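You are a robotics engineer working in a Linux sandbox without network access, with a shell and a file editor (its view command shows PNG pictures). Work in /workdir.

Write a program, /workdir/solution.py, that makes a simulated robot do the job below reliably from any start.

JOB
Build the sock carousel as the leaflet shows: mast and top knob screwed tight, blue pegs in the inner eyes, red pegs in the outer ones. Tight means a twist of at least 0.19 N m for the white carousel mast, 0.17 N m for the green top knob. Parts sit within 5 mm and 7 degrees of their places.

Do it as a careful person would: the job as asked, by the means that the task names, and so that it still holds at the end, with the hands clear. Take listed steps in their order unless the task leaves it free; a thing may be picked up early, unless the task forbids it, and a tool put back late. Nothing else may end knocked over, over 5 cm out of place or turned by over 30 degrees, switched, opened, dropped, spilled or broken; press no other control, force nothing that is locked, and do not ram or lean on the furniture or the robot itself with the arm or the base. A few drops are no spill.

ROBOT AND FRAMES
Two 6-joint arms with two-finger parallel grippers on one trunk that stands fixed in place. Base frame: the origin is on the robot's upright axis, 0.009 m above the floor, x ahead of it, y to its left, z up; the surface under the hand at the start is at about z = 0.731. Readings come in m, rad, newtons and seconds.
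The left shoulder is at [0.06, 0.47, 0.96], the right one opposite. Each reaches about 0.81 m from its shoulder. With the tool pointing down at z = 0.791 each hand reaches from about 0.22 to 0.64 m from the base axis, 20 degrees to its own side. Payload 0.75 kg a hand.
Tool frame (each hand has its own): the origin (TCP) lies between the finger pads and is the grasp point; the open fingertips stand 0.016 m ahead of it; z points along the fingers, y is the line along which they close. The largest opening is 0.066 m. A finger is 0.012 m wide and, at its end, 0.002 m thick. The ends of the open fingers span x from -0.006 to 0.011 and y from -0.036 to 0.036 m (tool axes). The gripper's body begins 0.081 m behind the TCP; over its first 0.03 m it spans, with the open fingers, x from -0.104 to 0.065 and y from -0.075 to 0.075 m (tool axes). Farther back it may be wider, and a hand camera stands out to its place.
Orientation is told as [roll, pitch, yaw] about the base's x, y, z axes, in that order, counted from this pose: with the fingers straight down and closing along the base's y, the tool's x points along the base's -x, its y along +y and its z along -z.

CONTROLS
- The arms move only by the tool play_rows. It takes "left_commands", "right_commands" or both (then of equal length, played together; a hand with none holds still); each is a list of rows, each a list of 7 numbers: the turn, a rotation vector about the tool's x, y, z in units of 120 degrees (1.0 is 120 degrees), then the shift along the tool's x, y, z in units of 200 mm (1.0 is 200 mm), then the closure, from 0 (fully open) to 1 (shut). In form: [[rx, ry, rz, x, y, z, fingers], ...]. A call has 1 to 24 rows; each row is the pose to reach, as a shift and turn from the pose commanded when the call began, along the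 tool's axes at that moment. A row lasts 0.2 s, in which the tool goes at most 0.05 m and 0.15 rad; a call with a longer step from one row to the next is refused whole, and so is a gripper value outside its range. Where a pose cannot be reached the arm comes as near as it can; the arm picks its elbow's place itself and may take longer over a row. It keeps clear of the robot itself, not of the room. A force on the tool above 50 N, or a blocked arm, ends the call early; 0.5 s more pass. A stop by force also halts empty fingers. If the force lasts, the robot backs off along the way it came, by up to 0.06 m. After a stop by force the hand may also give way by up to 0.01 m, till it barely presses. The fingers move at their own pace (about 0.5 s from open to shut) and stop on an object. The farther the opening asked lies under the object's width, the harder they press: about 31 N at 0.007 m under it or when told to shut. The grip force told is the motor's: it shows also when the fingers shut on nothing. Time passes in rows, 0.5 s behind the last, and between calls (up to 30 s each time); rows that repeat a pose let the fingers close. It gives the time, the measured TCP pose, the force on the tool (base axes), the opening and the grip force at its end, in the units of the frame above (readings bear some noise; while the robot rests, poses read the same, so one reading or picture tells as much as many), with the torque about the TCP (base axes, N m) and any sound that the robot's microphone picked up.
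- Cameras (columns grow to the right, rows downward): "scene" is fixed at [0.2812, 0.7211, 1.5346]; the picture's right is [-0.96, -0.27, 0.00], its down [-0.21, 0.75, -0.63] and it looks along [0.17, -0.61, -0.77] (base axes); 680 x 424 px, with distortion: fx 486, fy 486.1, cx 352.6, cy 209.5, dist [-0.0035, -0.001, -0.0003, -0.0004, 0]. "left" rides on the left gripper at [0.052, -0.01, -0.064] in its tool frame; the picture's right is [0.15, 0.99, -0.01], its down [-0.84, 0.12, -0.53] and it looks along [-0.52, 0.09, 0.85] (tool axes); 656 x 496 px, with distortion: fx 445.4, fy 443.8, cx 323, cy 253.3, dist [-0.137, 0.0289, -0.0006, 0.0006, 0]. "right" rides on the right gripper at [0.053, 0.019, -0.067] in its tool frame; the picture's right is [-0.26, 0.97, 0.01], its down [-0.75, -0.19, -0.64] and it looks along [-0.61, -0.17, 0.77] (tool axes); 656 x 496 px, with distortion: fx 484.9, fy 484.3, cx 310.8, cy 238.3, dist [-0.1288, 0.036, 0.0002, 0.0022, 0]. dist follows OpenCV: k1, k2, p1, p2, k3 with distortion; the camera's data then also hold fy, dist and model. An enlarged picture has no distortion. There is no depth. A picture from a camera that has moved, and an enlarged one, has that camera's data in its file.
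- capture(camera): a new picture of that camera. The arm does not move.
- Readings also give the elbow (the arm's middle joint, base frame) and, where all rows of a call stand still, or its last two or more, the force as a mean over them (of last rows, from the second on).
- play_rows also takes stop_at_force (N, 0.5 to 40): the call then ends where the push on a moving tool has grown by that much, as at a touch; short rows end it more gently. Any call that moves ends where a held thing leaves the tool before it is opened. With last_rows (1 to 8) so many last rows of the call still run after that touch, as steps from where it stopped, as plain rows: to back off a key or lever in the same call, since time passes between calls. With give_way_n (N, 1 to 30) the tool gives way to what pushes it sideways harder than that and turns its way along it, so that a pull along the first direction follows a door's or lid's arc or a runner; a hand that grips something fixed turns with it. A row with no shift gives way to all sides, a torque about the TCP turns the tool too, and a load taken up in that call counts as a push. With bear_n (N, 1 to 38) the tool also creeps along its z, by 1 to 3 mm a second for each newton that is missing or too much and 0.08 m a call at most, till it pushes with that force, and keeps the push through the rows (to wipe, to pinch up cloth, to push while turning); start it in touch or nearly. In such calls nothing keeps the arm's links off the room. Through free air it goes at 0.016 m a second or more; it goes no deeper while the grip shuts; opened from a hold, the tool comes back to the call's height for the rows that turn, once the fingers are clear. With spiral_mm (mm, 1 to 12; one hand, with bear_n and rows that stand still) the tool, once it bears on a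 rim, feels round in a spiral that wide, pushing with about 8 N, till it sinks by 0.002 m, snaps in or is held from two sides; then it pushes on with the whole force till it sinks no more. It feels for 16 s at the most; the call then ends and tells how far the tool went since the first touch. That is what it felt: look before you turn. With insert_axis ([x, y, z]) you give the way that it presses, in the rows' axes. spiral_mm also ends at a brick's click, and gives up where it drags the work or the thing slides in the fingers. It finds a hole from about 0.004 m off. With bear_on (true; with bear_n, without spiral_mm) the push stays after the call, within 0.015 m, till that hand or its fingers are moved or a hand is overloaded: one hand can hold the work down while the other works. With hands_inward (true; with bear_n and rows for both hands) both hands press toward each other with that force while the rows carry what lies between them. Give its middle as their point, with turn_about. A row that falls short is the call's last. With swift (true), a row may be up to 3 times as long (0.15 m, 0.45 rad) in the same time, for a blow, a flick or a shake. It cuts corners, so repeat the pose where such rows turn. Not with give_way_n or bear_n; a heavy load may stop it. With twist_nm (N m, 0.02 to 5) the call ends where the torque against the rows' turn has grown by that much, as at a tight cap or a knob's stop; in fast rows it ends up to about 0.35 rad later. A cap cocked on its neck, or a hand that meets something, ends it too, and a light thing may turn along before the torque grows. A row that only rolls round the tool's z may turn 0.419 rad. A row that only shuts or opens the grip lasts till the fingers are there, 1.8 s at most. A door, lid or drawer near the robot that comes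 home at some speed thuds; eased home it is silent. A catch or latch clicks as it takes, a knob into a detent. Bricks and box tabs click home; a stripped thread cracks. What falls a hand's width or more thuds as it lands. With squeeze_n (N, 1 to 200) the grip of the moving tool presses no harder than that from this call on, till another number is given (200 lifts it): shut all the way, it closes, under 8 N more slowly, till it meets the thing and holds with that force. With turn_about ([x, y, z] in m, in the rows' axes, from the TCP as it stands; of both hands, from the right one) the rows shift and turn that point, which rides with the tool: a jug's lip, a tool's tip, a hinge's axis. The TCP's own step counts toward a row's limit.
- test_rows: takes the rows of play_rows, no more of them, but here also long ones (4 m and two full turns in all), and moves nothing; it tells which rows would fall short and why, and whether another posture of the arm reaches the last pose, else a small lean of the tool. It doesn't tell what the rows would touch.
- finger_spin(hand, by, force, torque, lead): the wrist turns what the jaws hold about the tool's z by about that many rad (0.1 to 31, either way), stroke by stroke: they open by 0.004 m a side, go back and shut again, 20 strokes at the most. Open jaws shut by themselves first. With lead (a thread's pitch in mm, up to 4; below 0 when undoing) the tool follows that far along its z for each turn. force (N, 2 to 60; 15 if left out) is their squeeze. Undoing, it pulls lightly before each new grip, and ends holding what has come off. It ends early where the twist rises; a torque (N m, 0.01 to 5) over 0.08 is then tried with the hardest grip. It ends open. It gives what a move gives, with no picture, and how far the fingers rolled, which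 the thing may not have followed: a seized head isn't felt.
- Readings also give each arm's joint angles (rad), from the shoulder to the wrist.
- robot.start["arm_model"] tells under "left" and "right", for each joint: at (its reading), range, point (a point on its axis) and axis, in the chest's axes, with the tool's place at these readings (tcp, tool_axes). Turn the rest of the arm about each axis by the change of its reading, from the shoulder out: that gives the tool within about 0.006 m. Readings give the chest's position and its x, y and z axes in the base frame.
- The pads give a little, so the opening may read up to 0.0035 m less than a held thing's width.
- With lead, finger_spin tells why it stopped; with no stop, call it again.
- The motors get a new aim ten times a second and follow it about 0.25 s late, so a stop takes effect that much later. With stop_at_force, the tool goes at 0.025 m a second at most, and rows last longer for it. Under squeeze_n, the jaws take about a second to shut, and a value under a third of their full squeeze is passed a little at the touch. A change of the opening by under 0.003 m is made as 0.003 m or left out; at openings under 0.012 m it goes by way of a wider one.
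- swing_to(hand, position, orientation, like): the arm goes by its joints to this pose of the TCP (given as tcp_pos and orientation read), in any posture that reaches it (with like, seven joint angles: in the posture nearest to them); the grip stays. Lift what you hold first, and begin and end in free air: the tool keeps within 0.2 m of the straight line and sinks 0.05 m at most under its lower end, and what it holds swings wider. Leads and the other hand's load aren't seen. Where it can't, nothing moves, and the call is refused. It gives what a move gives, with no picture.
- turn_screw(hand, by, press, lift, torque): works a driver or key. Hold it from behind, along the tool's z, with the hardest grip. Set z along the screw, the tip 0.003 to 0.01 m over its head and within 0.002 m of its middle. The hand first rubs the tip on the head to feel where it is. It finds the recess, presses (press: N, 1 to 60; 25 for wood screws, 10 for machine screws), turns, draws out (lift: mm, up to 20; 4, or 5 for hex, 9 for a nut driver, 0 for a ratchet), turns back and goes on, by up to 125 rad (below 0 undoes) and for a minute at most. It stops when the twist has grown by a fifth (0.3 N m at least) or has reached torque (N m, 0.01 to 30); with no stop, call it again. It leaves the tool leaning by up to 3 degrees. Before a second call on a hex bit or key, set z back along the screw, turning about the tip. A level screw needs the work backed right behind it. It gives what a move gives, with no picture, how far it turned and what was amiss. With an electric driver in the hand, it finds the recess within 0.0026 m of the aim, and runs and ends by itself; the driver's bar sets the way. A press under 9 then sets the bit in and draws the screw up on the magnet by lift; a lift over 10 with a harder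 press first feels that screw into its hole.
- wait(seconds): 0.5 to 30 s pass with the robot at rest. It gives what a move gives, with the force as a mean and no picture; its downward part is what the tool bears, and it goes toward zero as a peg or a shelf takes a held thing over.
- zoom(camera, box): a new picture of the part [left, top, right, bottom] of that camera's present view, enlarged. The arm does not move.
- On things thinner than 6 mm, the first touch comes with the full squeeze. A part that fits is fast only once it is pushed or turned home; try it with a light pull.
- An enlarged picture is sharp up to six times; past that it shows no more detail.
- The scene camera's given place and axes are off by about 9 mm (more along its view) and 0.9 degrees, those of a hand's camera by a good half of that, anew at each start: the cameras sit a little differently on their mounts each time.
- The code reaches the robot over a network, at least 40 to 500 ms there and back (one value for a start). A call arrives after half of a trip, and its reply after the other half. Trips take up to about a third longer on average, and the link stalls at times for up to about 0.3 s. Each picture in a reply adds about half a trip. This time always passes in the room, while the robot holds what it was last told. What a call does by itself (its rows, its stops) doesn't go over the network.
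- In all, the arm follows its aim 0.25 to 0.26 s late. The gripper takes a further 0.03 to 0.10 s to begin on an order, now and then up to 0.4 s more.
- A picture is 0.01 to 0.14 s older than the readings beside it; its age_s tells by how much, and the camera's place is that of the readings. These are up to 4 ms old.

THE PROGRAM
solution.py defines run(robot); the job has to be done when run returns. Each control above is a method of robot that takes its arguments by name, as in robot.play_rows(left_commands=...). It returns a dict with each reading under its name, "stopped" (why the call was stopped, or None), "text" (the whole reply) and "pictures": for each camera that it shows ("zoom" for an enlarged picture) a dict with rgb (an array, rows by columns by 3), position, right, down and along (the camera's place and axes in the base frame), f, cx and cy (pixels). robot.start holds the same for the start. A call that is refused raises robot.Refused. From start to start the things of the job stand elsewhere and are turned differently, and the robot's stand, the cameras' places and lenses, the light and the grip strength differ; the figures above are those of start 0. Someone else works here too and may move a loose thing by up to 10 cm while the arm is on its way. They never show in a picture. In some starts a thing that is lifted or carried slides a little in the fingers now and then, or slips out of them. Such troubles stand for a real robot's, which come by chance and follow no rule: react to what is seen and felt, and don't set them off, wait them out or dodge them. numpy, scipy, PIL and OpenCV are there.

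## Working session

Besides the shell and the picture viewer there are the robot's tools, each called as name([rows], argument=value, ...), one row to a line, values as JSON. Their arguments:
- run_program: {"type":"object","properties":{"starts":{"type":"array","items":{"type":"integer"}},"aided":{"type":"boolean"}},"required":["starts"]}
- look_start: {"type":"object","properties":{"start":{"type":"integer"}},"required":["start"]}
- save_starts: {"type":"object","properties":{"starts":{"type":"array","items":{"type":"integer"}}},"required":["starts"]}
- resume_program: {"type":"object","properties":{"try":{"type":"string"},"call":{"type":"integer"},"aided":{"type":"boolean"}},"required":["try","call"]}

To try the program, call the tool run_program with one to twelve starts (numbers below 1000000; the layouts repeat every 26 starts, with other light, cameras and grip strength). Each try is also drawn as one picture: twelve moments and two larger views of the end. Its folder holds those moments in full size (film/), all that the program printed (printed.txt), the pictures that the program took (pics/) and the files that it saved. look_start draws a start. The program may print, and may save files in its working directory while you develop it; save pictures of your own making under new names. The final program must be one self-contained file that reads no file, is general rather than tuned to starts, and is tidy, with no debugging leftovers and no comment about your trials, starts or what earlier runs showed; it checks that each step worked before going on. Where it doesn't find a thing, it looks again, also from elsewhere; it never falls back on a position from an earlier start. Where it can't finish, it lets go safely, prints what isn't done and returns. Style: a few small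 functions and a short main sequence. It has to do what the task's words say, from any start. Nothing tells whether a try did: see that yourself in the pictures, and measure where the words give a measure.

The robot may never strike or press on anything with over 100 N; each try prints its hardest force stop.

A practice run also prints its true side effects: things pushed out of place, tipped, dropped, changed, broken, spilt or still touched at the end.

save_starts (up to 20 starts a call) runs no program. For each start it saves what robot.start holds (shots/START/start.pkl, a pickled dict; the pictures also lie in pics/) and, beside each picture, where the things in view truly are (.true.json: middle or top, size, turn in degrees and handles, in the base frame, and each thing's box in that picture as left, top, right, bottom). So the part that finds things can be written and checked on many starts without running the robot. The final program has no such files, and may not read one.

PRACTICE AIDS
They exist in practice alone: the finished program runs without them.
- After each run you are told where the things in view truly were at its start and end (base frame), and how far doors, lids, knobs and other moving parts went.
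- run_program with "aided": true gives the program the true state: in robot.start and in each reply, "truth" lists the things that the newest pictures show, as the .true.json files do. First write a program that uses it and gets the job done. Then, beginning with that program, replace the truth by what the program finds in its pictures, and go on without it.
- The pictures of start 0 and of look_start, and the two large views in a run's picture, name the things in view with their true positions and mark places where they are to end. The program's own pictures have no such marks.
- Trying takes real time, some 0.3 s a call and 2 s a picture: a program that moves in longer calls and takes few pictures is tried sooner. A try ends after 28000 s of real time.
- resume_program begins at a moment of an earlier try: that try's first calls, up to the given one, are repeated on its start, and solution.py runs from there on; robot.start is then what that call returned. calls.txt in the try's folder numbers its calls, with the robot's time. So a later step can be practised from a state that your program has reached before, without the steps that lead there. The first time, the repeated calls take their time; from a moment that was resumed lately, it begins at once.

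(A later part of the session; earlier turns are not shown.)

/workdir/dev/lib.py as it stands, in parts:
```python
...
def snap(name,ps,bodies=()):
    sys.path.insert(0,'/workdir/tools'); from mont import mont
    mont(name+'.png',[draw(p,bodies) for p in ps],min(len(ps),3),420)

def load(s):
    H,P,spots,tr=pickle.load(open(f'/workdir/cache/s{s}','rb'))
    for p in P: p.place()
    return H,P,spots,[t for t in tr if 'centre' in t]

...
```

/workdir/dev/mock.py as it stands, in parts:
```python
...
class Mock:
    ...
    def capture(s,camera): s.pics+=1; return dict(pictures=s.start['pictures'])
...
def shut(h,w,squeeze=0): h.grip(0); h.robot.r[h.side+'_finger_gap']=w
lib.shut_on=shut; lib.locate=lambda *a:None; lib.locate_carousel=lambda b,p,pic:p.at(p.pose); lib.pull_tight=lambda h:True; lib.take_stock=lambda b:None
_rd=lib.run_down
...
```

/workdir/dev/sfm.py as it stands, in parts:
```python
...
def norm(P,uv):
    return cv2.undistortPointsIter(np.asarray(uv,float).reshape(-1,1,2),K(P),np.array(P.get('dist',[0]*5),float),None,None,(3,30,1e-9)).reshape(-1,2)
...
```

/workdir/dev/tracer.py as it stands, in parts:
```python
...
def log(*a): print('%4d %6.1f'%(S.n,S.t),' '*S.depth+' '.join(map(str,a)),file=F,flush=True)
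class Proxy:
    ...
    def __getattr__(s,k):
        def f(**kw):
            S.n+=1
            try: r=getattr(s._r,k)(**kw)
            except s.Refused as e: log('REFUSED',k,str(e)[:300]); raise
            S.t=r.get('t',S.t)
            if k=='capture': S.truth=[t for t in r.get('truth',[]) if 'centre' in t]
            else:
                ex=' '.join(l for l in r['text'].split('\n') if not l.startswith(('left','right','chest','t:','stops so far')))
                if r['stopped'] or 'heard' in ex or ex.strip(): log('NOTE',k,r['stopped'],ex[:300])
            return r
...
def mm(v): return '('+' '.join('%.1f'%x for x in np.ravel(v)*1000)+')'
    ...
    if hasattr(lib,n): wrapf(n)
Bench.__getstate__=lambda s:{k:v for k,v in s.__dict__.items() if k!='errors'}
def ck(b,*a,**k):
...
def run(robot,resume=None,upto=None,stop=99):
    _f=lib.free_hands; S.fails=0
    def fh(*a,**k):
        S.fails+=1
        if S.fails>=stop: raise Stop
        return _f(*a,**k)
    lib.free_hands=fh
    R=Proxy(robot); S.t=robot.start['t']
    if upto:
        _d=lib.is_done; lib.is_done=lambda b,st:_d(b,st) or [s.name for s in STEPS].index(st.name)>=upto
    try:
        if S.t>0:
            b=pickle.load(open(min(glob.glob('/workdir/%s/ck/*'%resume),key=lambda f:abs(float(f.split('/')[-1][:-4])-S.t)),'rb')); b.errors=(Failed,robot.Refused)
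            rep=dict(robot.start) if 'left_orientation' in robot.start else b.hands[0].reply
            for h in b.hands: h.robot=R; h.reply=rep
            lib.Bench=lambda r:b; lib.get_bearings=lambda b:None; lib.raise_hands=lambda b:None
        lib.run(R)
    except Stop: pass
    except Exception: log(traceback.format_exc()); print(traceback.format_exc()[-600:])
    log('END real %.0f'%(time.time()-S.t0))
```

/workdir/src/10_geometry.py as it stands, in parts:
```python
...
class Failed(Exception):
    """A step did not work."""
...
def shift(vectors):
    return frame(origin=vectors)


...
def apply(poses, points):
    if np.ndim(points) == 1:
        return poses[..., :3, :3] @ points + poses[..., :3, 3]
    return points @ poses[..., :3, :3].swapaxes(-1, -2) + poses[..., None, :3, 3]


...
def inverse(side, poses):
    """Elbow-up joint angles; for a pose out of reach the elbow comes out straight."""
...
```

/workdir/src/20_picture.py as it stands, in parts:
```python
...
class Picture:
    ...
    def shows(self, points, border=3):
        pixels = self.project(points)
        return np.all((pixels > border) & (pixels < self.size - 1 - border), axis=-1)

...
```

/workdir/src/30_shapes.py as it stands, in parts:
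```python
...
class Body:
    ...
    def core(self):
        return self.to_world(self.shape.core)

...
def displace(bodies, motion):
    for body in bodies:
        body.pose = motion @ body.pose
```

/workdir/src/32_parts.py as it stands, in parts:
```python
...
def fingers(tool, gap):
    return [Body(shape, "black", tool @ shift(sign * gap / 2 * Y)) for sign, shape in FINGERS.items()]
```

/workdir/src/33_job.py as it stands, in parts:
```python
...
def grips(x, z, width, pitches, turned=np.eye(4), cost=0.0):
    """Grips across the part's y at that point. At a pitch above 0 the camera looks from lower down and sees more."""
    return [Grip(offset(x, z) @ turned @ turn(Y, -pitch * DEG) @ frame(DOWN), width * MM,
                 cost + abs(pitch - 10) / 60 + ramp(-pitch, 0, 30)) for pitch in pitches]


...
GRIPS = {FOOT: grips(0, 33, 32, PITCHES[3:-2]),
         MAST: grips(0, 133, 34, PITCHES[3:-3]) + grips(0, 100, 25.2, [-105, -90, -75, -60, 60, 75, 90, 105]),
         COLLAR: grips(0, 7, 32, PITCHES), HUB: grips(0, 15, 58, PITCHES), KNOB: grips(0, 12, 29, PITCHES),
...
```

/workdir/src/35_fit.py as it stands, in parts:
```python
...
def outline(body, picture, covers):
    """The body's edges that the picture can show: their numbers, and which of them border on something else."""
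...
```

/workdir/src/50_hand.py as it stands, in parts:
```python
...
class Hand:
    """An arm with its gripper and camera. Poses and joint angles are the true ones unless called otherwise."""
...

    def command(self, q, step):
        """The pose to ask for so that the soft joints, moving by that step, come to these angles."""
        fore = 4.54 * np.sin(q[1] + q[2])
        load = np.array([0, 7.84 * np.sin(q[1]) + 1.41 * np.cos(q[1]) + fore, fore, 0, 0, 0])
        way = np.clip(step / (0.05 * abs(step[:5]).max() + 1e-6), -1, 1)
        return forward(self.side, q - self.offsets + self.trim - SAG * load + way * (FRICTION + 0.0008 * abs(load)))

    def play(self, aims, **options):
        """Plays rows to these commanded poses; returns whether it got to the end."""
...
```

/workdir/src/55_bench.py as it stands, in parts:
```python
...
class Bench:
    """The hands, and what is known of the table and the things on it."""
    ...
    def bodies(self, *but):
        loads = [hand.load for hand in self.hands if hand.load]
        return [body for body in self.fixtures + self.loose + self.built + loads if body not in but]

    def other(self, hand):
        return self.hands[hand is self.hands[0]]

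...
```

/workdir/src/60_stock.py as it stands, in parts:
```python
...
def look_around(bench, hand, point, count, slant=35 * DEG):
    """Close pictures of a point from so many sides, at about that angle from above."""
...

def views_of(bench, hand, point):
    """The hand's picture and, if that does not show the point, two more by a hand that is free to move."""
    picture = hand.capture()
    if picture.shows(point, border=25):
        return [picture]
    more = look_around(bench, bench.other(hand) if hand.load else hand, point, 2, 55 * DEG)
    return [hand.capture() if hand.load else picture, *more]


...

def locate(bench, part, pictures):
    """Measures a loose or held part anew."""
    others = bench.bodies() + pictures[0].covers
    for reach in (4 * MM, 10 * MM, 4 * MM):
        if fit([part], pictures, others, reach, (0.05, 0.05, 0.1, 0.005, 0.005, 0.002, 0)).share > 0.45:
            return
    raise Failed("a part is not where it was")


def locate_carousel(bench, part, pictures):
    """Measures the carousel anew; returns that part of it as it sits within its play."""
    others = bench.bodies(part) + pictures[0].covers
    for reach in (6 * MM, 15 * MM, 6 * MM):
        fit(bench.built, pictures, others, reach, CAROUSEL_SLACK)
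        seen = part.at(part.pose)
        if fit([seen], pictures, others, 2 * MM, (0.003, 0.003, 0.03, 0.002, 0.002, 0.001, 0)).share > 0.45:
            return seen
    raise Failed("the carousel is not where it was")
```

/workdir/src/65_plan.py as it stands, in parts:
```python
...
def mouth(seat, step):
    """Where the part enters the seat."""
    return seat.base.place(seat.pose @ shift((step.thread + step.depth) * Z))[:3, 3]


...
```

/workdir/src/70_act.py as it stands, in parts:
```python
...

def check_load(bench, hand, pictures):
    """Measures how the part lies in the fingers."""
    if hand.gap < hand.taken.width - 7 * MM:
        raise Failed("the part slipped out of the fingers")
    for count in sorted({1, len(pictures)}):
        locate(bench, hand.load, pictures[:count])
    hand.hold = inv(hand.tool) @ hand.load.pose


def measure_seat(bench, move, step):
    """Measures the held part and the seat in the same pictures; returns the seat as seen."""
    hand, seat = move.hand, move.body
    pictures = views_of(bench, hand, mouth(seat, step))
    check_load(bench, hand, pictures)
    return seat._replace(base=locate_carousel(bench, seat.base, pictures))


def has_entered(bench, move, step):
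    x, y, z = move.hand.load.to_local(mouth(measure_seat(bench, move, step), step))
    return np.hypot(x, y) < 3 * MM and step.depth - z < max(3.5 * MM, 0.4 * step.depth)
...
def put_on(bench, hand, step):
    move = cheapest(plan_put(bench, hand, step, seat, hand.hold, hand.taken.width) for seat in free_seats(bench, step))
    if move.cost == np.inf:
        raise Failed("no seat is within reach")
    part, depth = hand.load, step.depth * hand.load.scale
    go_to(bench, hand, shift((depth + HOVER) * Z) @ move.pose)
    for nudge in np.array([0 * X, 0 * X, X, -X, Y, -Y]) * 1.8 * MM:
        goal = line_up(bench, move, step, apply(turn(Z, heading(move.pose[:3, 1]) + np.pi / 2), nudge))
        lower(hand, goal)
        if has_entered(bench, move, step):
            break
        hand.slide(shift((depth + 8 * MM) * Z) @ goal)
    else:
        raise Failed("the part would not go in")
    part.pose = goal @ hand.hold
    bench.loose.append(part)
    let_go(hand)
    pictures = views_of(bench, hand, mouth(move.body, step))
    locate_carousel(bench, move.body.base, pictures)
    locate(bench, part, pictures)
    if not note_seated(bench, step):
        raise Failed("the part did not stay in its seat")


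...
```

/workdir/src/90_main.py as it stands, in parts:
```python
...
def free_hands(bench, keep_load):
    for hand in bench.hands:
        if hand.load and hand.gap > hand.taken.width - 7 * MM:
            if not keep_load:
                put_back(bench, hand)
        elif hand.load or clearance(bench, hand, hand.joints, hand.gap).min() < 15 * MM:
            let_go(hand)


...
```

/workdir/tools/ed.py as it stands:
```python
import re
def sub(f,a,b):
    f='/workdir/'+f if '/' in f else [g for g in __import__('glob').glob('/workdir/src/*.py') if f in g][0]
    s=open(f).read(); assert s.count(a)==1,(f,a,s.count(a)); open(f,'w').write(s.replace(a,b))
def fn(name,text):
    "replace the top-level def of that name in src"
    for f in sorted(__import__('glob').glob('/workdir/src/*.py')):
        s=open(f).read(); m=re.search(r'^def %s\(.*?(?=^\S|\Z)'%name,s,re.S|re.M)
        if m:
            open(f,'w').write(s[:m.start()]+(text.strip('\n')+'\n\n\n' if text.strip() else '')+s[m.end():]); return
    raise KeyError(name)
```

View /workdir/view/a.png

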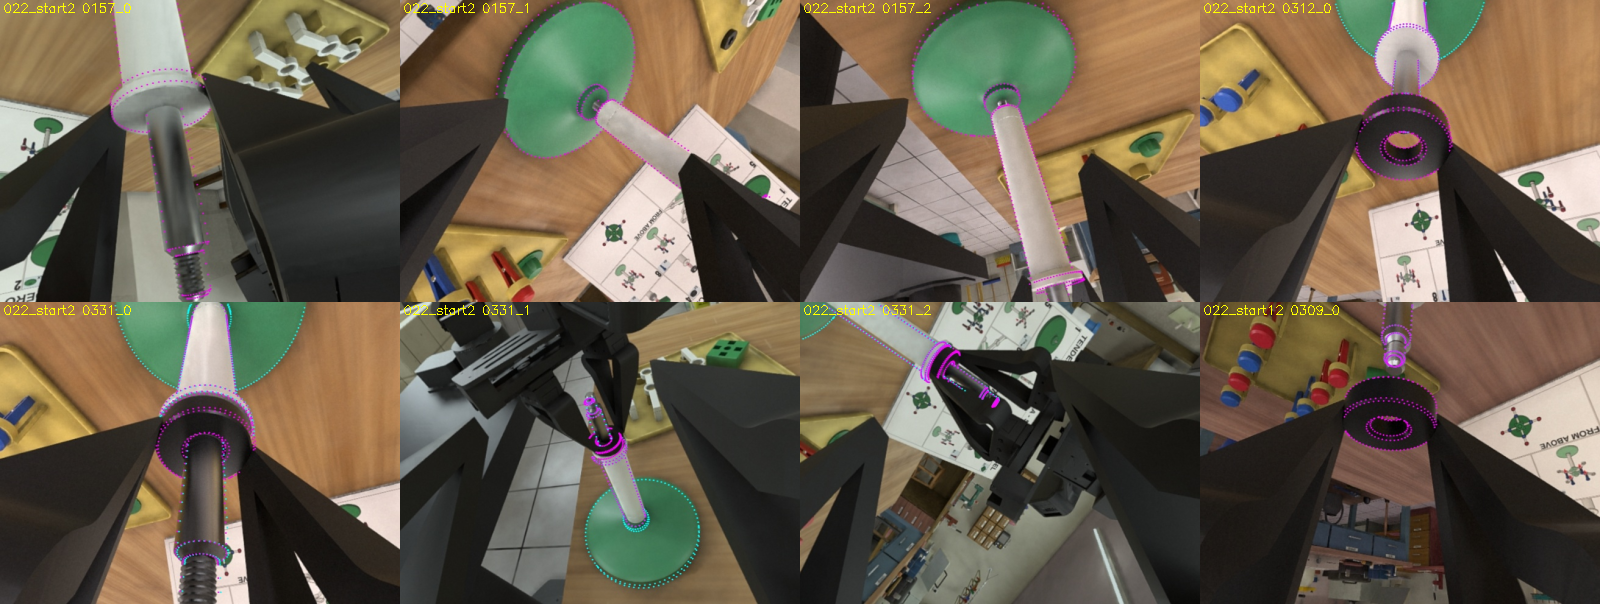

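```bash
cd /workdir && python - <<'EOF'
import sys; sys.path.insert(0,'/workdir/tools')
from ed import *
fn('views_of','''
def shows_well(bench, picture, body, point):
    return picture.shows(point, border=25) and outline(body, picture, bench.bodies() + picture.covers)[1].sum() > 30
''')
fn('locate','''
def locate(bench, part, pictures):
    """Measures a loose or held part anew."""
    for reach in (4 * MM, 10 * MM, 4 * MM):
        if fit([part], pictures, bench.in_view(), reach, (0.05, 0.05, 0.1, 0.005, 0.005, 0.002, 0)).share > 0.45:
            return
    raise Failed("a part is not where it was")
''')
fn('locate_carousel','''
def locate_carousel(bench, part, pictures):
    """Measures the carousel anew; returns that part of it as it sits within its play."""
    for reach in (6 * MM, 15 * MM, 6 * MM):
        fit(bench.built, pictures, bench.in_view(), reach, CAROUSEL_SLACK)
        seen = part.at(part.pose)
        if fit([seen], pictures, bench.in_view(part), 2 * MM, (0.003, 0.003, 0.03, 0.002, 0.002, 0.001, 0)).share > 0.45:
            return seen
    raise Failed("the carousel is not where it was")
''')
sub('55_','''    def other(self, hand):''','''    def in_view(self, *but):
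        return self.bodies(*but) + [body for hand in self.hands if hand.load for body in fingers(hand.tool, hand.gap)]

    def other(self, hand):''')
fn('check_load','''
def check_load(bench, hand):
    """Measures how the part lies in the fingers; returns the picture."""
    if not hand.holds():
        raise Failed("the part slipped out of the fingers")
    picture = hand.capture()
    locate(bench, hand.load, [picture])
    hand.hold = inv(hand.tool) @ hand.load.pose
    return picture


def watch_load(bench, hand, point):
    """Pictures by the other hand, shifted so that both hands agree on where the part is gripped."""
    pictures = look_around(bench, bench.other(hand), point, 2, 55 * DEG)
    check_load(bench, hand)
    locate(bench, hand.load, pictures)
    mismatch = shift(apply(hand.tool, PAD) - apply(hand.load.pose @ inv(hand.hold), PAD))
    for picture in pictures:
        picture.camera = mismatch @ picture.camera
        displace(picture.covers, mismatch)
    displace([hand.load], mismatch)
    hand.hold = inv(hand.tool) @ hand.load.pose
    return pictures
''')
fn('measure_seat','''
def measure_seat(bench, move, step):
    """Measures the held part and the seat in the same pictures; returns the seat as seen."""
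    hand, seat = move.hand, move.body
    pictures = [check_load(bench, hand)]
    point = np.minimum(mouth(seat, step), [np.inf, np.inf, hand.load.core[2]])
    if not shows_well(bench, pictures[0], seat.base, point):
        pictures = watch_load(bench, hand, point)
    return seat._replace(base=locate_carousel(bench, seat.base, pictures))
''')
sub('70_','''    pictures = views_of(bench, hand, mouth(move.body, step))
''','''    pictures = [hand.capture()]
    if not all(shows_well(bench, pictures[0], body, part.core) for body in (part, move.body.base)):
        pictures = look_around(bench, hand, part.core, 2, 55 * DEG)
''')
sub('50_','''    def command(self''','''    def holds(self):
        return bool(self.load) and self.gap > self.taken.width - 7 * MM

    def command(self''')
sub('90_','if hand.load and hand.gap > hand.taken.width - 7 * MM:','if hand.holds():')
sub('33_','grips(0, 133, 34, PITCHES[3:-3])','grips(0, 128, 34, PITCHES[3:-3])')
sub('dev/tracer.py',"Bench.__getstate__",'''_settle=Hand.settle
def settle2(h,pose,tolerance=MM,point=0*Z):
    e=[]; f=h.follow; err=lambda:apply(h.tool,point)-apply(pose,point); e.append(err())
    def g(*a,**k): r=f(*a,**k); e.append(err()); SET.append((h.side,a[0][-1],h.trim.copy(),h.joints,inverse(h.side,h.aim)+h.offsets)); return r
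    SET.append((h.side,None,None,h.joints,inverse(h.side,h.aim)+h.offsets))
    h.follow=g
    try: _settle(h,pose,tolerance,point)
    finally: del h.follow
    if len(e)>3: log('settle %.1f'%(tolerance*1000),' '.join('%.1f'%(norm(x)*1000) for x in e),mm(e[-1]))
SET=[]; Hand.settle=settle2
Bench.__getstate__''')
sub('dev/tracer.py',"    log('END real","    pickle.dump(SET,open('settle.pkl','wb'))\n    log('END real")
sub('dev/tracer.py',"log('NOTE',k,r['stopped'],ex[:300])","log('NOTE',k,ex[:200] or r['stopped'])")
EOF
OMP_NUM_THREADS=1 python dev/mock.py 12
```

```text
12 (727 605) [look 5] (607 500) m:R75/1.8 Traceback (most recent call last):
  File "/workdir/dev/mock.py", line 42, in <module>
    for n in sys.argv[1:]: main(n)
                           ~~~~^^^
  File "/workdir/dev/mock.py", line 40, in main
    R=Mock(N); t0=time.time(); run(R); print('| sim %.0f calls %d pics %d cpu %.0f'%(R.t,R.calls,R.pics,time.time()-t0))
                               ~~~^^^
  File "/workdir/src/90_main.py", line 66, in run
    persist(bench, advance, step)
    ~~~~~~~^^^^^^^^^^^^^^^^^^^^^^
  File "/workdir/src/90_main.py", line 47, in persist
    return action(bench, *arguments)
  File "/workdir/src/90_main.py", line 28, in advance
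    put_on(bench, next((hand for hand in bench.hands if hand.load), None) or fetch(bench, step), step)
                                                                             ~~~~~^^^^^^^^^^^^^
  File "/workdir/src/90_main.py", line 19, in fetch
    pick_up(bench, move)
    ~~~~~~~^^^^^^^^^^^^^
  File "/workdir/src/70_act.py", line 80, in pick_up
    check_load(bench, hand, [hand.capture()])
    ~~~~~~~~~~^^^^^^^^^^^^^^^^^^^^^^^^^^^^^^^
TypeError: check_load() takes 2 positional arguments but 3 were given
```

run_program(starts=[1,2,12], aided=true)

```text
start 1: the program ran to its end; ended at 201 s after 117 calls; force stops 0; side effects: sc mast is still touched; picture: runs/023_start1/film.png
truly, at the start (base frame, m): weighted carousel foot middle [0.369, -0.124, 0.762], turned 76.0 degrees; black thrust collar middle [0.557, 0.052, 0.746], turned 157.0 degrees; green square hub middle [0.585, 0.169, 0.756], turned -139.0 degrees; white carousel arm middle [0.346, 0.183, 0.76], turned -103.0 degrees; blue swivel peg middle [0.287, -0.273, 0.784], turned 68.0 degrees; red swivel peg middle [0.25, -0.424, 0.784], turned 60.0 degrees; white carousel arm middle [0.403, 0.186, 0.756], turned 75.0 degrees; blue swivel peg middle [0.357, -0.397, 0.784], turned -118.0 degrees; red swivel peg middle [0.32, -0.455, 0.78], turned -53.0 degrees; white carousel arm middle [0.452, 0.159, 0.76], turned -103.0 degrees; blue swivel peg middle [0.37, -0.347, 0.784], turned 88.0 degrees; red swivel peg middle [0.275, -0.324, 0.784], turned -166.0 degrees; white carousel arm middle [0.508, 0.157, 0.757], turned 76.0 degrees; blue swivel peg middle [0.359, -0.282, 0.78], turned -143.0 degrees; red swivel peg middle [0.263, -0.374, 0.784], turned 81.0 degrees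; white carousel mast middle [0.465, -0.458, 0.846], turned -69.0 degrees
truly, at the end (base frame, m): weighted carousel foot middle [0.326, -0.06, 0.762], turned 78.0 degrees; green square hub middle [0.585, 0.169, 0.756], turned -139.0 degrees; white carousel arm middle [0.346, 0.183, 0.76], turned -103.0 degrees; blue swivel peg middle [0.287, -0.273, 0.784], turned 68.0 degrees; red swivel peg middle [0.25, -0.424, 0.784], turned 60.0 degrees; white carousel arm middle [0.403, 0.186, 0.756], turned 75.0 degrees; blue swivel peg middle [0.357, -0.397, 0.784], turned -118.0 degrees; red swivel peg middle [0.319, -0.455, 0.78], turned -53.0 degrees; white carousel arm middle [0.452, 0.159, 0.76], turned -103.0 degrees; blue swivel peg middle [0.369, -0.347, 0.784], turned 88.0 degrees; red swivel peg middle [0.275, -0.323, 0.784], turned -166.0 degrees; white carousel arm middle [0.508, 0.157, 0.757], turned 76.0 degrees; blue swivel peg middle [0.359, -0.282, 0.78], turned -143.0 degrees; red swivel peg middle [0.262, -0.374, 0.784], turned 81.0 degrees; white carousel mast middle [0.464, -0.457, 0.934], turned -69.0 degrees; green top knob middle [0.486, -0.333, 0.754], turned -64.0 degrees
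(*a,**k)
           ~^^^^^^^^
  File "/workdir/src/90_main.py", line 28, in advance
    put_on(bench, next((hand for hand in bench.hands if hand.load), None) or fetch(bench, step), step)
                                                                             ~~~~~^^^^^^^^^^^^^
  File "/workdir/src/90_main.py", line 19, in fetch
    pick_up(bench, move)
    ~~~~~~~^^^^^^^^^^^^^
  File "/workdir/src/70_act.py", line 80, in pick_up
    check_load(bench, hand, [hand.capture()])
    ~~~~~~~~~~^^^^^^^^^^^^^^^^^^^^^^^^^^^^^^^
TypeError: check_load() takes 2 positional arguments but 3 were given

start 2: the program ran to its end; ended at 224 s after 127 calls; force stops 0; side effects: sc mast is still touched; picture: runs/023_start2/film.png
truly, at the start (base frame, m): weighted carousel foot middle [0.595, 0.065, 0.771], turned -168.0 degrees; black thrust collar middle [0.584, 0.343, 0.756], turned 154.0 degrees; green square hub middle [0.568, 0.428, 0.766], turned 57.0 degrees; white carousel arm middle [0.373, 0.354, 0.766], turned 104.0 degrees; blue swivel peg middle [0.4, -0.128, 0.791], turned -88.0 degrees; red swivel peg middle [0.491, -0.125, 0.791], turned -88.0 degrees; white carousel arm middle [0.422, 0.345, 0.769], turned 98.0 degrees; blue swivel peg middle [0.402, -0.176, 0.791], turned -88.0 degrees; red swivel peg middle [0.492, -0.173, 0.791], turned -88.0 degrees; white carousel arm middle [0.463, 0.375, 0.769], turned -72.0 degrees; blue swivel peg middle [0.403, -0.224, 0.791], turned -88.0 degrees; red swivel peg middle [0.493, -0.221, 0.791], turned -88.0 degrees; white carousel arm middle [0.511, 0.391, 0.769], turned -72.0 degrees; blue swivel peg middle [0.404, -0.272, 0.791], turned -88.0 degrees; red swivel peg middle [0.494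, -0.27, 0.791], turned -88.0 degrees; white carousel mast middle [0.575, -0.275, 0.849], turned -14.0 degrees
truly, at the end (base frame, m): weighted carousel foot middle [0.396, 0.075, 0.771], turned -170.0 degrees; black thrust collar middle [0.584, 0.343, 0.756], turned 154.0 degrees; green square hub middle [0.568, 0.428, 0.766], turned 57.0 degrees; white carousel arm middle [0.373, 0.354, 0.766], turned 104.0 degrees; blue swivel peg middle [0.4, -0.128, 0.791], turned -88.0 degrees; red swivel peg middle [0.491, -0.125, 0.791], turned -88.0 degrees; white carousel arm middle [0.422, 0.345, 0.769], turned 98.0 degrees; blue swivel peg middle [0.402, -0.176, 0.791], turned -88.0 degrees; red swivel peg middle [0.492, -0.173, 0.791], turned -88.0 degrees; white carousel arm middle [0.463, 0.375, 0.769], turned -72.0 degrees; white carousel arm middle [0.511, 0.391, 0.769], turned -72.0 degrees; red swivel peg middle [0.494, -0.27, 0.791], turned -88.0 degrees; white carousel mast middle [0.574, -0.275, 0.935], turned -14.0 degrees; swivel peg tray middle [0.503, -0.197, 0.782], turned -88.0 degrees; carousel arm tray middle [0.483, 0.38, 0.762], turned -72.0 degrees; sock carousel leaflet middle [0.804, 0.069, 0.88], turned -86.0 degrees
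(*a,**k)
           ~^^^^^^^^
  File "/workdir/src/90_main.py", line 28, in advance
    put_on(bench, next((hand for hand in bench.hands if hand.load), None) or fetch(bench, step), step)
                                                                             ~~~~~^^^^^^^^^^^^^
  File "/workdir/src/90_main.py", line 19, in fetch
    pick_up(bench, move)
    ~~~~~~~^^^^^^^^^^^^^
  File "/workdir/src/70_act.py", line 80, in pick_up
    check_load(bench, hand, [hand.capture()])
    ~~~~~~~~~~^^^^^^^^^^^^^^^^^^^^^^^^^^^^^^^
TypeError: check_load() takes 2 positional arguments but 3 were given

start 12: the program ran to its end; ended at 238 s after 139 calls; force stops 0; side effects: sc mast is still touched; picture: runs/023_start12/film.png
truly, at the start (base frame, m): weighted carousel foot middle [0.531, -0.085, 0.77], turned -93.0 degrees; black thrust collar middle [0.586, 0.129, 0.755], turned -1.0 degrees; green square hub middle [0.507, -0.264, 0.765], turned -59.0 degrees; white carousel arm middle [0.355, 0.231, 0.768], turned -95.0 degrees; blue swivel peg middle [0.424, -0.382, 0.79], turned 135.0 degrees; red swivel peg middle [0.417, -0.238, 0.79], turned -87.0 degrees; white carousel arm middle [0.405, 0.226, 0.768], turned -95.0 degrees; blue swivel peg middle [0.33, -0.29, 0.79], turned -87.0 degrees; red swivel peg middle [0.42, -0.286, 0.79], turned -87.0 degrees; white carousel arm middle [0.458, 0.236, 0.764], turned 85.0 degrees; blue swivel peg middle [0.422, -0.334, 0.79], turned -148.0 degrees; red swivel peg middle [0.332, -0.338, 0.79], turned 113.0 degrees; white carousel arm middle [0.506, 0.202, 0.768], turned -119.0 degrees; blue swivel peg middle [0.334, -0.386, 0.79], turned -102.0 degrees; red swivel peg middle [0.328, -0.242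, 0.79], turned 5.0 degrees; white carousel mast middle [0.487, -0.451, 0.763], turned -109.0 degrees
truly, at the end (base frame, m): weighted carousel foot middle [0.349, -0.056, 0.77], turned -96.0 degrees; black thrust collar middle [0.586, 0.129, 0.755], turned -1.0 degrees; green square hub middle [0.507, -0.264, 0.765], turned -59.0 degrees; white carousel arm middle [0.355, 0.231, 0.768], turned -95.0 degrees; blue swivel peg middle [0.424, -0.382, 0.79], turned 135.0 degrees; red swivel peg middle [0.417, -0.238, 0.79], turned -87.0 degrees; white carousel arm middle [0.405, 0.226, 0.768], turned -95.0 degrees; blue swivel peg middle [0.33, -0.29, 0.79], turned -87.0 degrees; red swivel peg middle [0.42, -0.286, 0.79], turned -87.0 degrees; white carousel arm middle [0.458, 0.236, 0.764], turned 85.0 degrees; blue swivel peg middle [0.422, -0.334, 0.79], turned -148.0 degrees; red swivel peg middle [0.332, -0.338, 0.79], turned 113.0 degrees; white carousel arm middle [0.506, 0.202, 0.768], turned -119.0 degrees; blue swivel peg middle [0.334, -0.386, 0.79], turned -102.0 degrees; red swivel peg middle [0.328, -0.242, 0.79], turned 5.0 degrees; white carousel mast middle [0.487, -0.45, 0.85], turned -109.0 degrees
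(*a,**k)
           ~^^^^^^^^
  File "/workdir/src/90_main.py", line 28, in advance
    put_on(bench, next((hand for hand in bench.hands if hand.load), None) or fetch(bench, step), step)
                                                                             ~~~~~^^^^^^^^^^^^^
  File "/workdir/src/90_main.py", line 19, in fetch
    pick_up(bench, move)
    ~~~~~~~^^^^^^^^^^^^^
  File "/workdir/src/70_act.py", line 80, in pick_up
    check_load(bench, hand, [hand.capture()])
    ~~~~~~~~~~^^^^^^^^^^^^^^^^^^^^^^^^^^^^^^^
TypeError: check_load() takes 2 positional arguments but 3 were given
```

```bash
cd /workdir && sed -i 's/    check_load(bench, hand, \[hand.capture()\])/    check_load(bench, hand)/' src/70_act.py && OMP_NUM_THREADS=1 python dev/mock.py 12
```

```text
12 (727 605) [look 5] (607 500) m:R75/1.8 c:L25/0.9 h:R10/0.5 a:L31/1.1 a:L25/1.6 SPIN45 a:L31/2.2 a:L25/1.7 k:L25/0.7 b:R10/0.4 b:R18/0.7 b:R10/0.7 b:R18/0.8 r:R10/0.4 r:R25/0.9 r:R31/1.0 r:R10/2.0 | sim 1758 calls 780 pics 258 cpu 40
```

run_program(starts=[1,2,12], aided=true)

```text
start 1: the program ran to its end; ended at 711 s after 455 calls; force stops 0; side effects: the hand isn't clear of sc mast; picture: runs/024_start1/film.png
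truly, at the start (base frame, m): weighted carousel foot middle [0.369, -0.124, 0.762], turned 76.0 degrees; black thrust collar middle [0.557, 0.052, 0.746], turned 157.0 degrees; green square hub middle [0.585, 0.169, 0.756], turned -139.0 degrees; white carousel arm middle [0.346, 0.183, 0.76], turned -103.0 degrees; blue swivel peg middle [0.287, -0.273, 0.784], turned 68.0 degrees; red swivel peg middle [0.25, -0.424, 0.784], turned 60.0 degrees; white carousel arm middle [0.403, 0.186, 0.756], turned 75.0 degrees; blue swivel peg middle [0.357, -0.397, 0.784], turned -118.0 degrees; red swivel peg middle [0.32, -0.455, 0.78], turned -53.0 degrees; white carousel arm middle [0.452, 0.159, 0.76], turned -103.0 degrees; blue swivel peg middle [0.37, -0.347, 0.784], turned 88.0 degrees; red swivel peg middle [0.275, -0.324, 0.784], turned -166.0 degrees; white carousel arm middle [0.508, 0.157, 0.757], turned 76.0 degrees; blue swivel peg middle [0.359, -0.282, 0.78], turned -143.0 degrees; red swivel peg middle [0.263, -0.374, 0.784], turned 81.0 degrees; white carousel mast middle [0.465, -0.458, 0.846], turned -69.0 degrees
truly, at the end (base frame, m): weighted carousel foot middle [0.336, -0.071, 0.762], turned 72.0 degrees; green square hub middle [0.336, -0.071, 0.945], turned -154.0 degrees; white carousel arm middle [0.346, 0.183, 0.76], turned -103.0 degrees; blue swivel peg middle [0.287, -0.273, 0.784], turned 68.0 degrees; red swivel peg middle [0.25, -0.424, 0.784], turned 60.0 degrees; white carousel arm middle [0.372, -0.147, 0.948], turned -64.0 degrees; blue swivel peg middle [0.357, -0.397, 0.784], turned -118.0 degrees; red swivel peg middle [0.319, -0.455, 0.78], turned -53.0 degrees; white carousel arm middle [0.452, 0.159, 0.76], turned -103.0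 degrees; blue swivel peg middle [0.369, -0.347, 0.784], turned 88.0 degrees; red swivel peg middle [0.275, -0.324, 0.784], turned -166.0 degrees; white carousel arm middle [0.508, 0.157, 0.757], turned 76.0 degrees; blue swivel peg middle [0.359, -0.282, 0.78], turned -143.0 degrees; red swivel peg middle [0.263, -0.374, 0.784], turned 81.0 degrees; white carousel mast middle [0.336, -0.071, 0.878], turned 77.0 degrees; green top knob middle [0.486, -0.333, 0.754], turned -64.0 degrees
Setback: the part did not stay in its seat

start 2: the program ran to its end; ended at 181 s after 96 calls; force stops 0; side effects: none; picture: runs/024_start2/film.png
truly, at the start (base frame, m): weighted carousel foot middle [0.595, 0.065, 0.771], turned -168.0 degrees; black thrust collar middle [0.584, 0.343, 0.756], turned 154.0 degrees; green square hub middle [0.568, 0.428, 0.766], turned 57.0 degrees; white carousel arm middle [0.373, 0.354, 0.766], turned 104.0 degrees; blue swivel peg middle [0.4, -0.128, 0.791], turned -88.0 degrees; red swivel peg middle [0.491, -0.125, 0.791], turned -88.0 degrees; white carousel arm middle [0.422, 0.345, 0.769], turned 98.0 degrees; blue swivel peg middle [0.402, -0.176, 0.791], turned -88.0 degrees; red swivel peg middle [0.492, -0.173, 0.791], turned -88.0 degrees; white carousel arm middle [0.463, 0.375, 0.769], turned -72.0 degrees; blue swivel peg middle [0.403, -0.224, 0.791], turned -88.0 degrees; red swivel peg middle [0.493, -0.221, 0.791], turned -88.0 degrees; white carousel arm middle [0.511, 0.391, 0.769], turned -72.0 degrees; blue swivel peg middle [0.404, -0.272, 0.791], turned -88.0 degrees; red swivel peg middle [0.494, -0.27, 0.791], turned -88.0 degrees; white carousel mast middle [0.575, -0.275, 0.849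], turned -14.0 degrees
truly, at the end (base frame, m): weighted carousel foot middle [0.595, 0.065, 0.771], turned -168.0 degrees; green square hub middle [0.568, 0.428, 0.766], turned 57.0 degrees; white carousel arm middle [0.373, 0.354, 0.766], turned 104.0 degrees; blue swivel peg middle [0.4, -0.128, 0.791], turned -88.0 degrees; red swivel peg middle [0.491, -0.125, 0.791], turned -88.0 degrees; white carousel arm middle [0.422, 0.345, 0.769], turned 98.0 degrees; blue swivel peg middle [0.402, -0.176, 0.791], turned -88.0 degrees; red swivel peg middle [0.492, -0.173, 0.791], turned -88.0 degrees; white carousel arm middle [0.463, 0.375, 0.769], turned -72.0 degrees; blue swivel peg middle [0.403, -0.224, 0.791], turned -88.0 degrees; red swivel peg middle [0.493, -0.221, 0.791], turned -88.0 degrees; blue swivel peg middle [0.404, -0.272, 0.791], turned -88.0 degrees; red swivel peg middle [0.494, -0.27, 0.791], turned -88.0 degrees; white carousel mast middle [0.575, -0.275, 0.849], turned -14.0 degrees; green top knob middle [0.597, -0.149, 0.763], turned -88.0 degrees; sock carousel leaflet middle [0.804, 0.069, 0.88], turned -86.0 degrees
Setback: something is in the fingers' way

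start 12: the program ran to its end; ended at 650 s after 454 calls; force stops 0; side effects: sc bearing is still touched; picture: runs/024_start12/film.png
truly, at the start (base frame, m): weighted carousel foot middle [0.531, -0.085, 0.77], turned -93.0 degrees; black thrust collar middle [0.586, 0.129, 0.755], turned -1.0 degrees; green square hub middle [0.507, -0.264, 0.765], turned -59.0 degrees; white carousel arm middle [0.355, 0.231, 0.768], turned -95.0 degrees; blue swivel peg middle [0.424, -0.382, 0.79], turned 135.0 degrees; red swivel peg middle [0.417, -0.238, 0.79], turned -87.0 degrees; white carousel arm middle [0.405, 0.226, 0.768], turned -95.0 degrees; blue swivel peg middle [0.33, -0.29, 0.79], turned -87.0 degrees; red swivel peg middle [0.42, -0.286, 0.79], turned -87.0 degrees; white carousel arm middle [0.458, 0.236, 0.764], turned 85.0 degrees; blue swivel peg middle [0.422, -0.334, 0.79], turned -148.0 degrees; red swivel peg middle [0.332, -0.338, 0.79], turned 113.0 degrees; white carousel arm middle [0.506, 0.202, 0.768], turned -119.0 degrees; blue swivel peg middle [0.334, -0.386, 0.79], turned -102.0 degrees; red swivel peg middle [0.328, -0.242, 0.79], turned 5.0 degrees; white carousel mast middle [0.487, -0.451, 0.763], turned -109.0 degrees
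truly, at the end (base frame, m): weighted carousel foot middle [0.346, -0.058, 0.77], turned -98.0 degrees; black thrust collar middle [0.344, -0.055, 0.981], turned -41.0 degrees; green square hub middle [0.507, -0.264, 0.765], turned -59.0 degrees; white carousel arm middle [0.355, 0.231, 0.768], turned -95.0 degrees; blue swivel peg middle [0.424, -0.382, 0.79], turned 135.0 degrees; red swivel peg middle [0.417, -0.238, 0.79], turned -87.0 degrees; white carousel arm middle [0.405, 0.226, 0.768], turned -95.0 degrees; blue swivel peg middle [0.33, -0.29, 0.79], turned -87.0 degrees; red swivel peg middle [0.42, -0.286, 0.79], turned -87.0 degrees; blue swivel peg middle [0.422, -0.334, 0.79], turned -148.0 degrees; red swivel peg middle [0.332, -0.338, 0.79], turned 113.0 degrees; blue swivel peg middle [0.334, -0.386, 0.79], turned -102.0 degrees; red swivel peg middle [0.328, -0.242, 0.79], turned 5.0 degrees; white carousel mast middle [0.346, -0.058, 0.877], turned -66.0 degrees; swivel peg tray middle [0.431, -0.309, 0.781], turned -87.0 degrees; carousel arm tray middle [0.474, 0.217, 0.761], turned -95.0 degrees
Setback: the part would not go in
```

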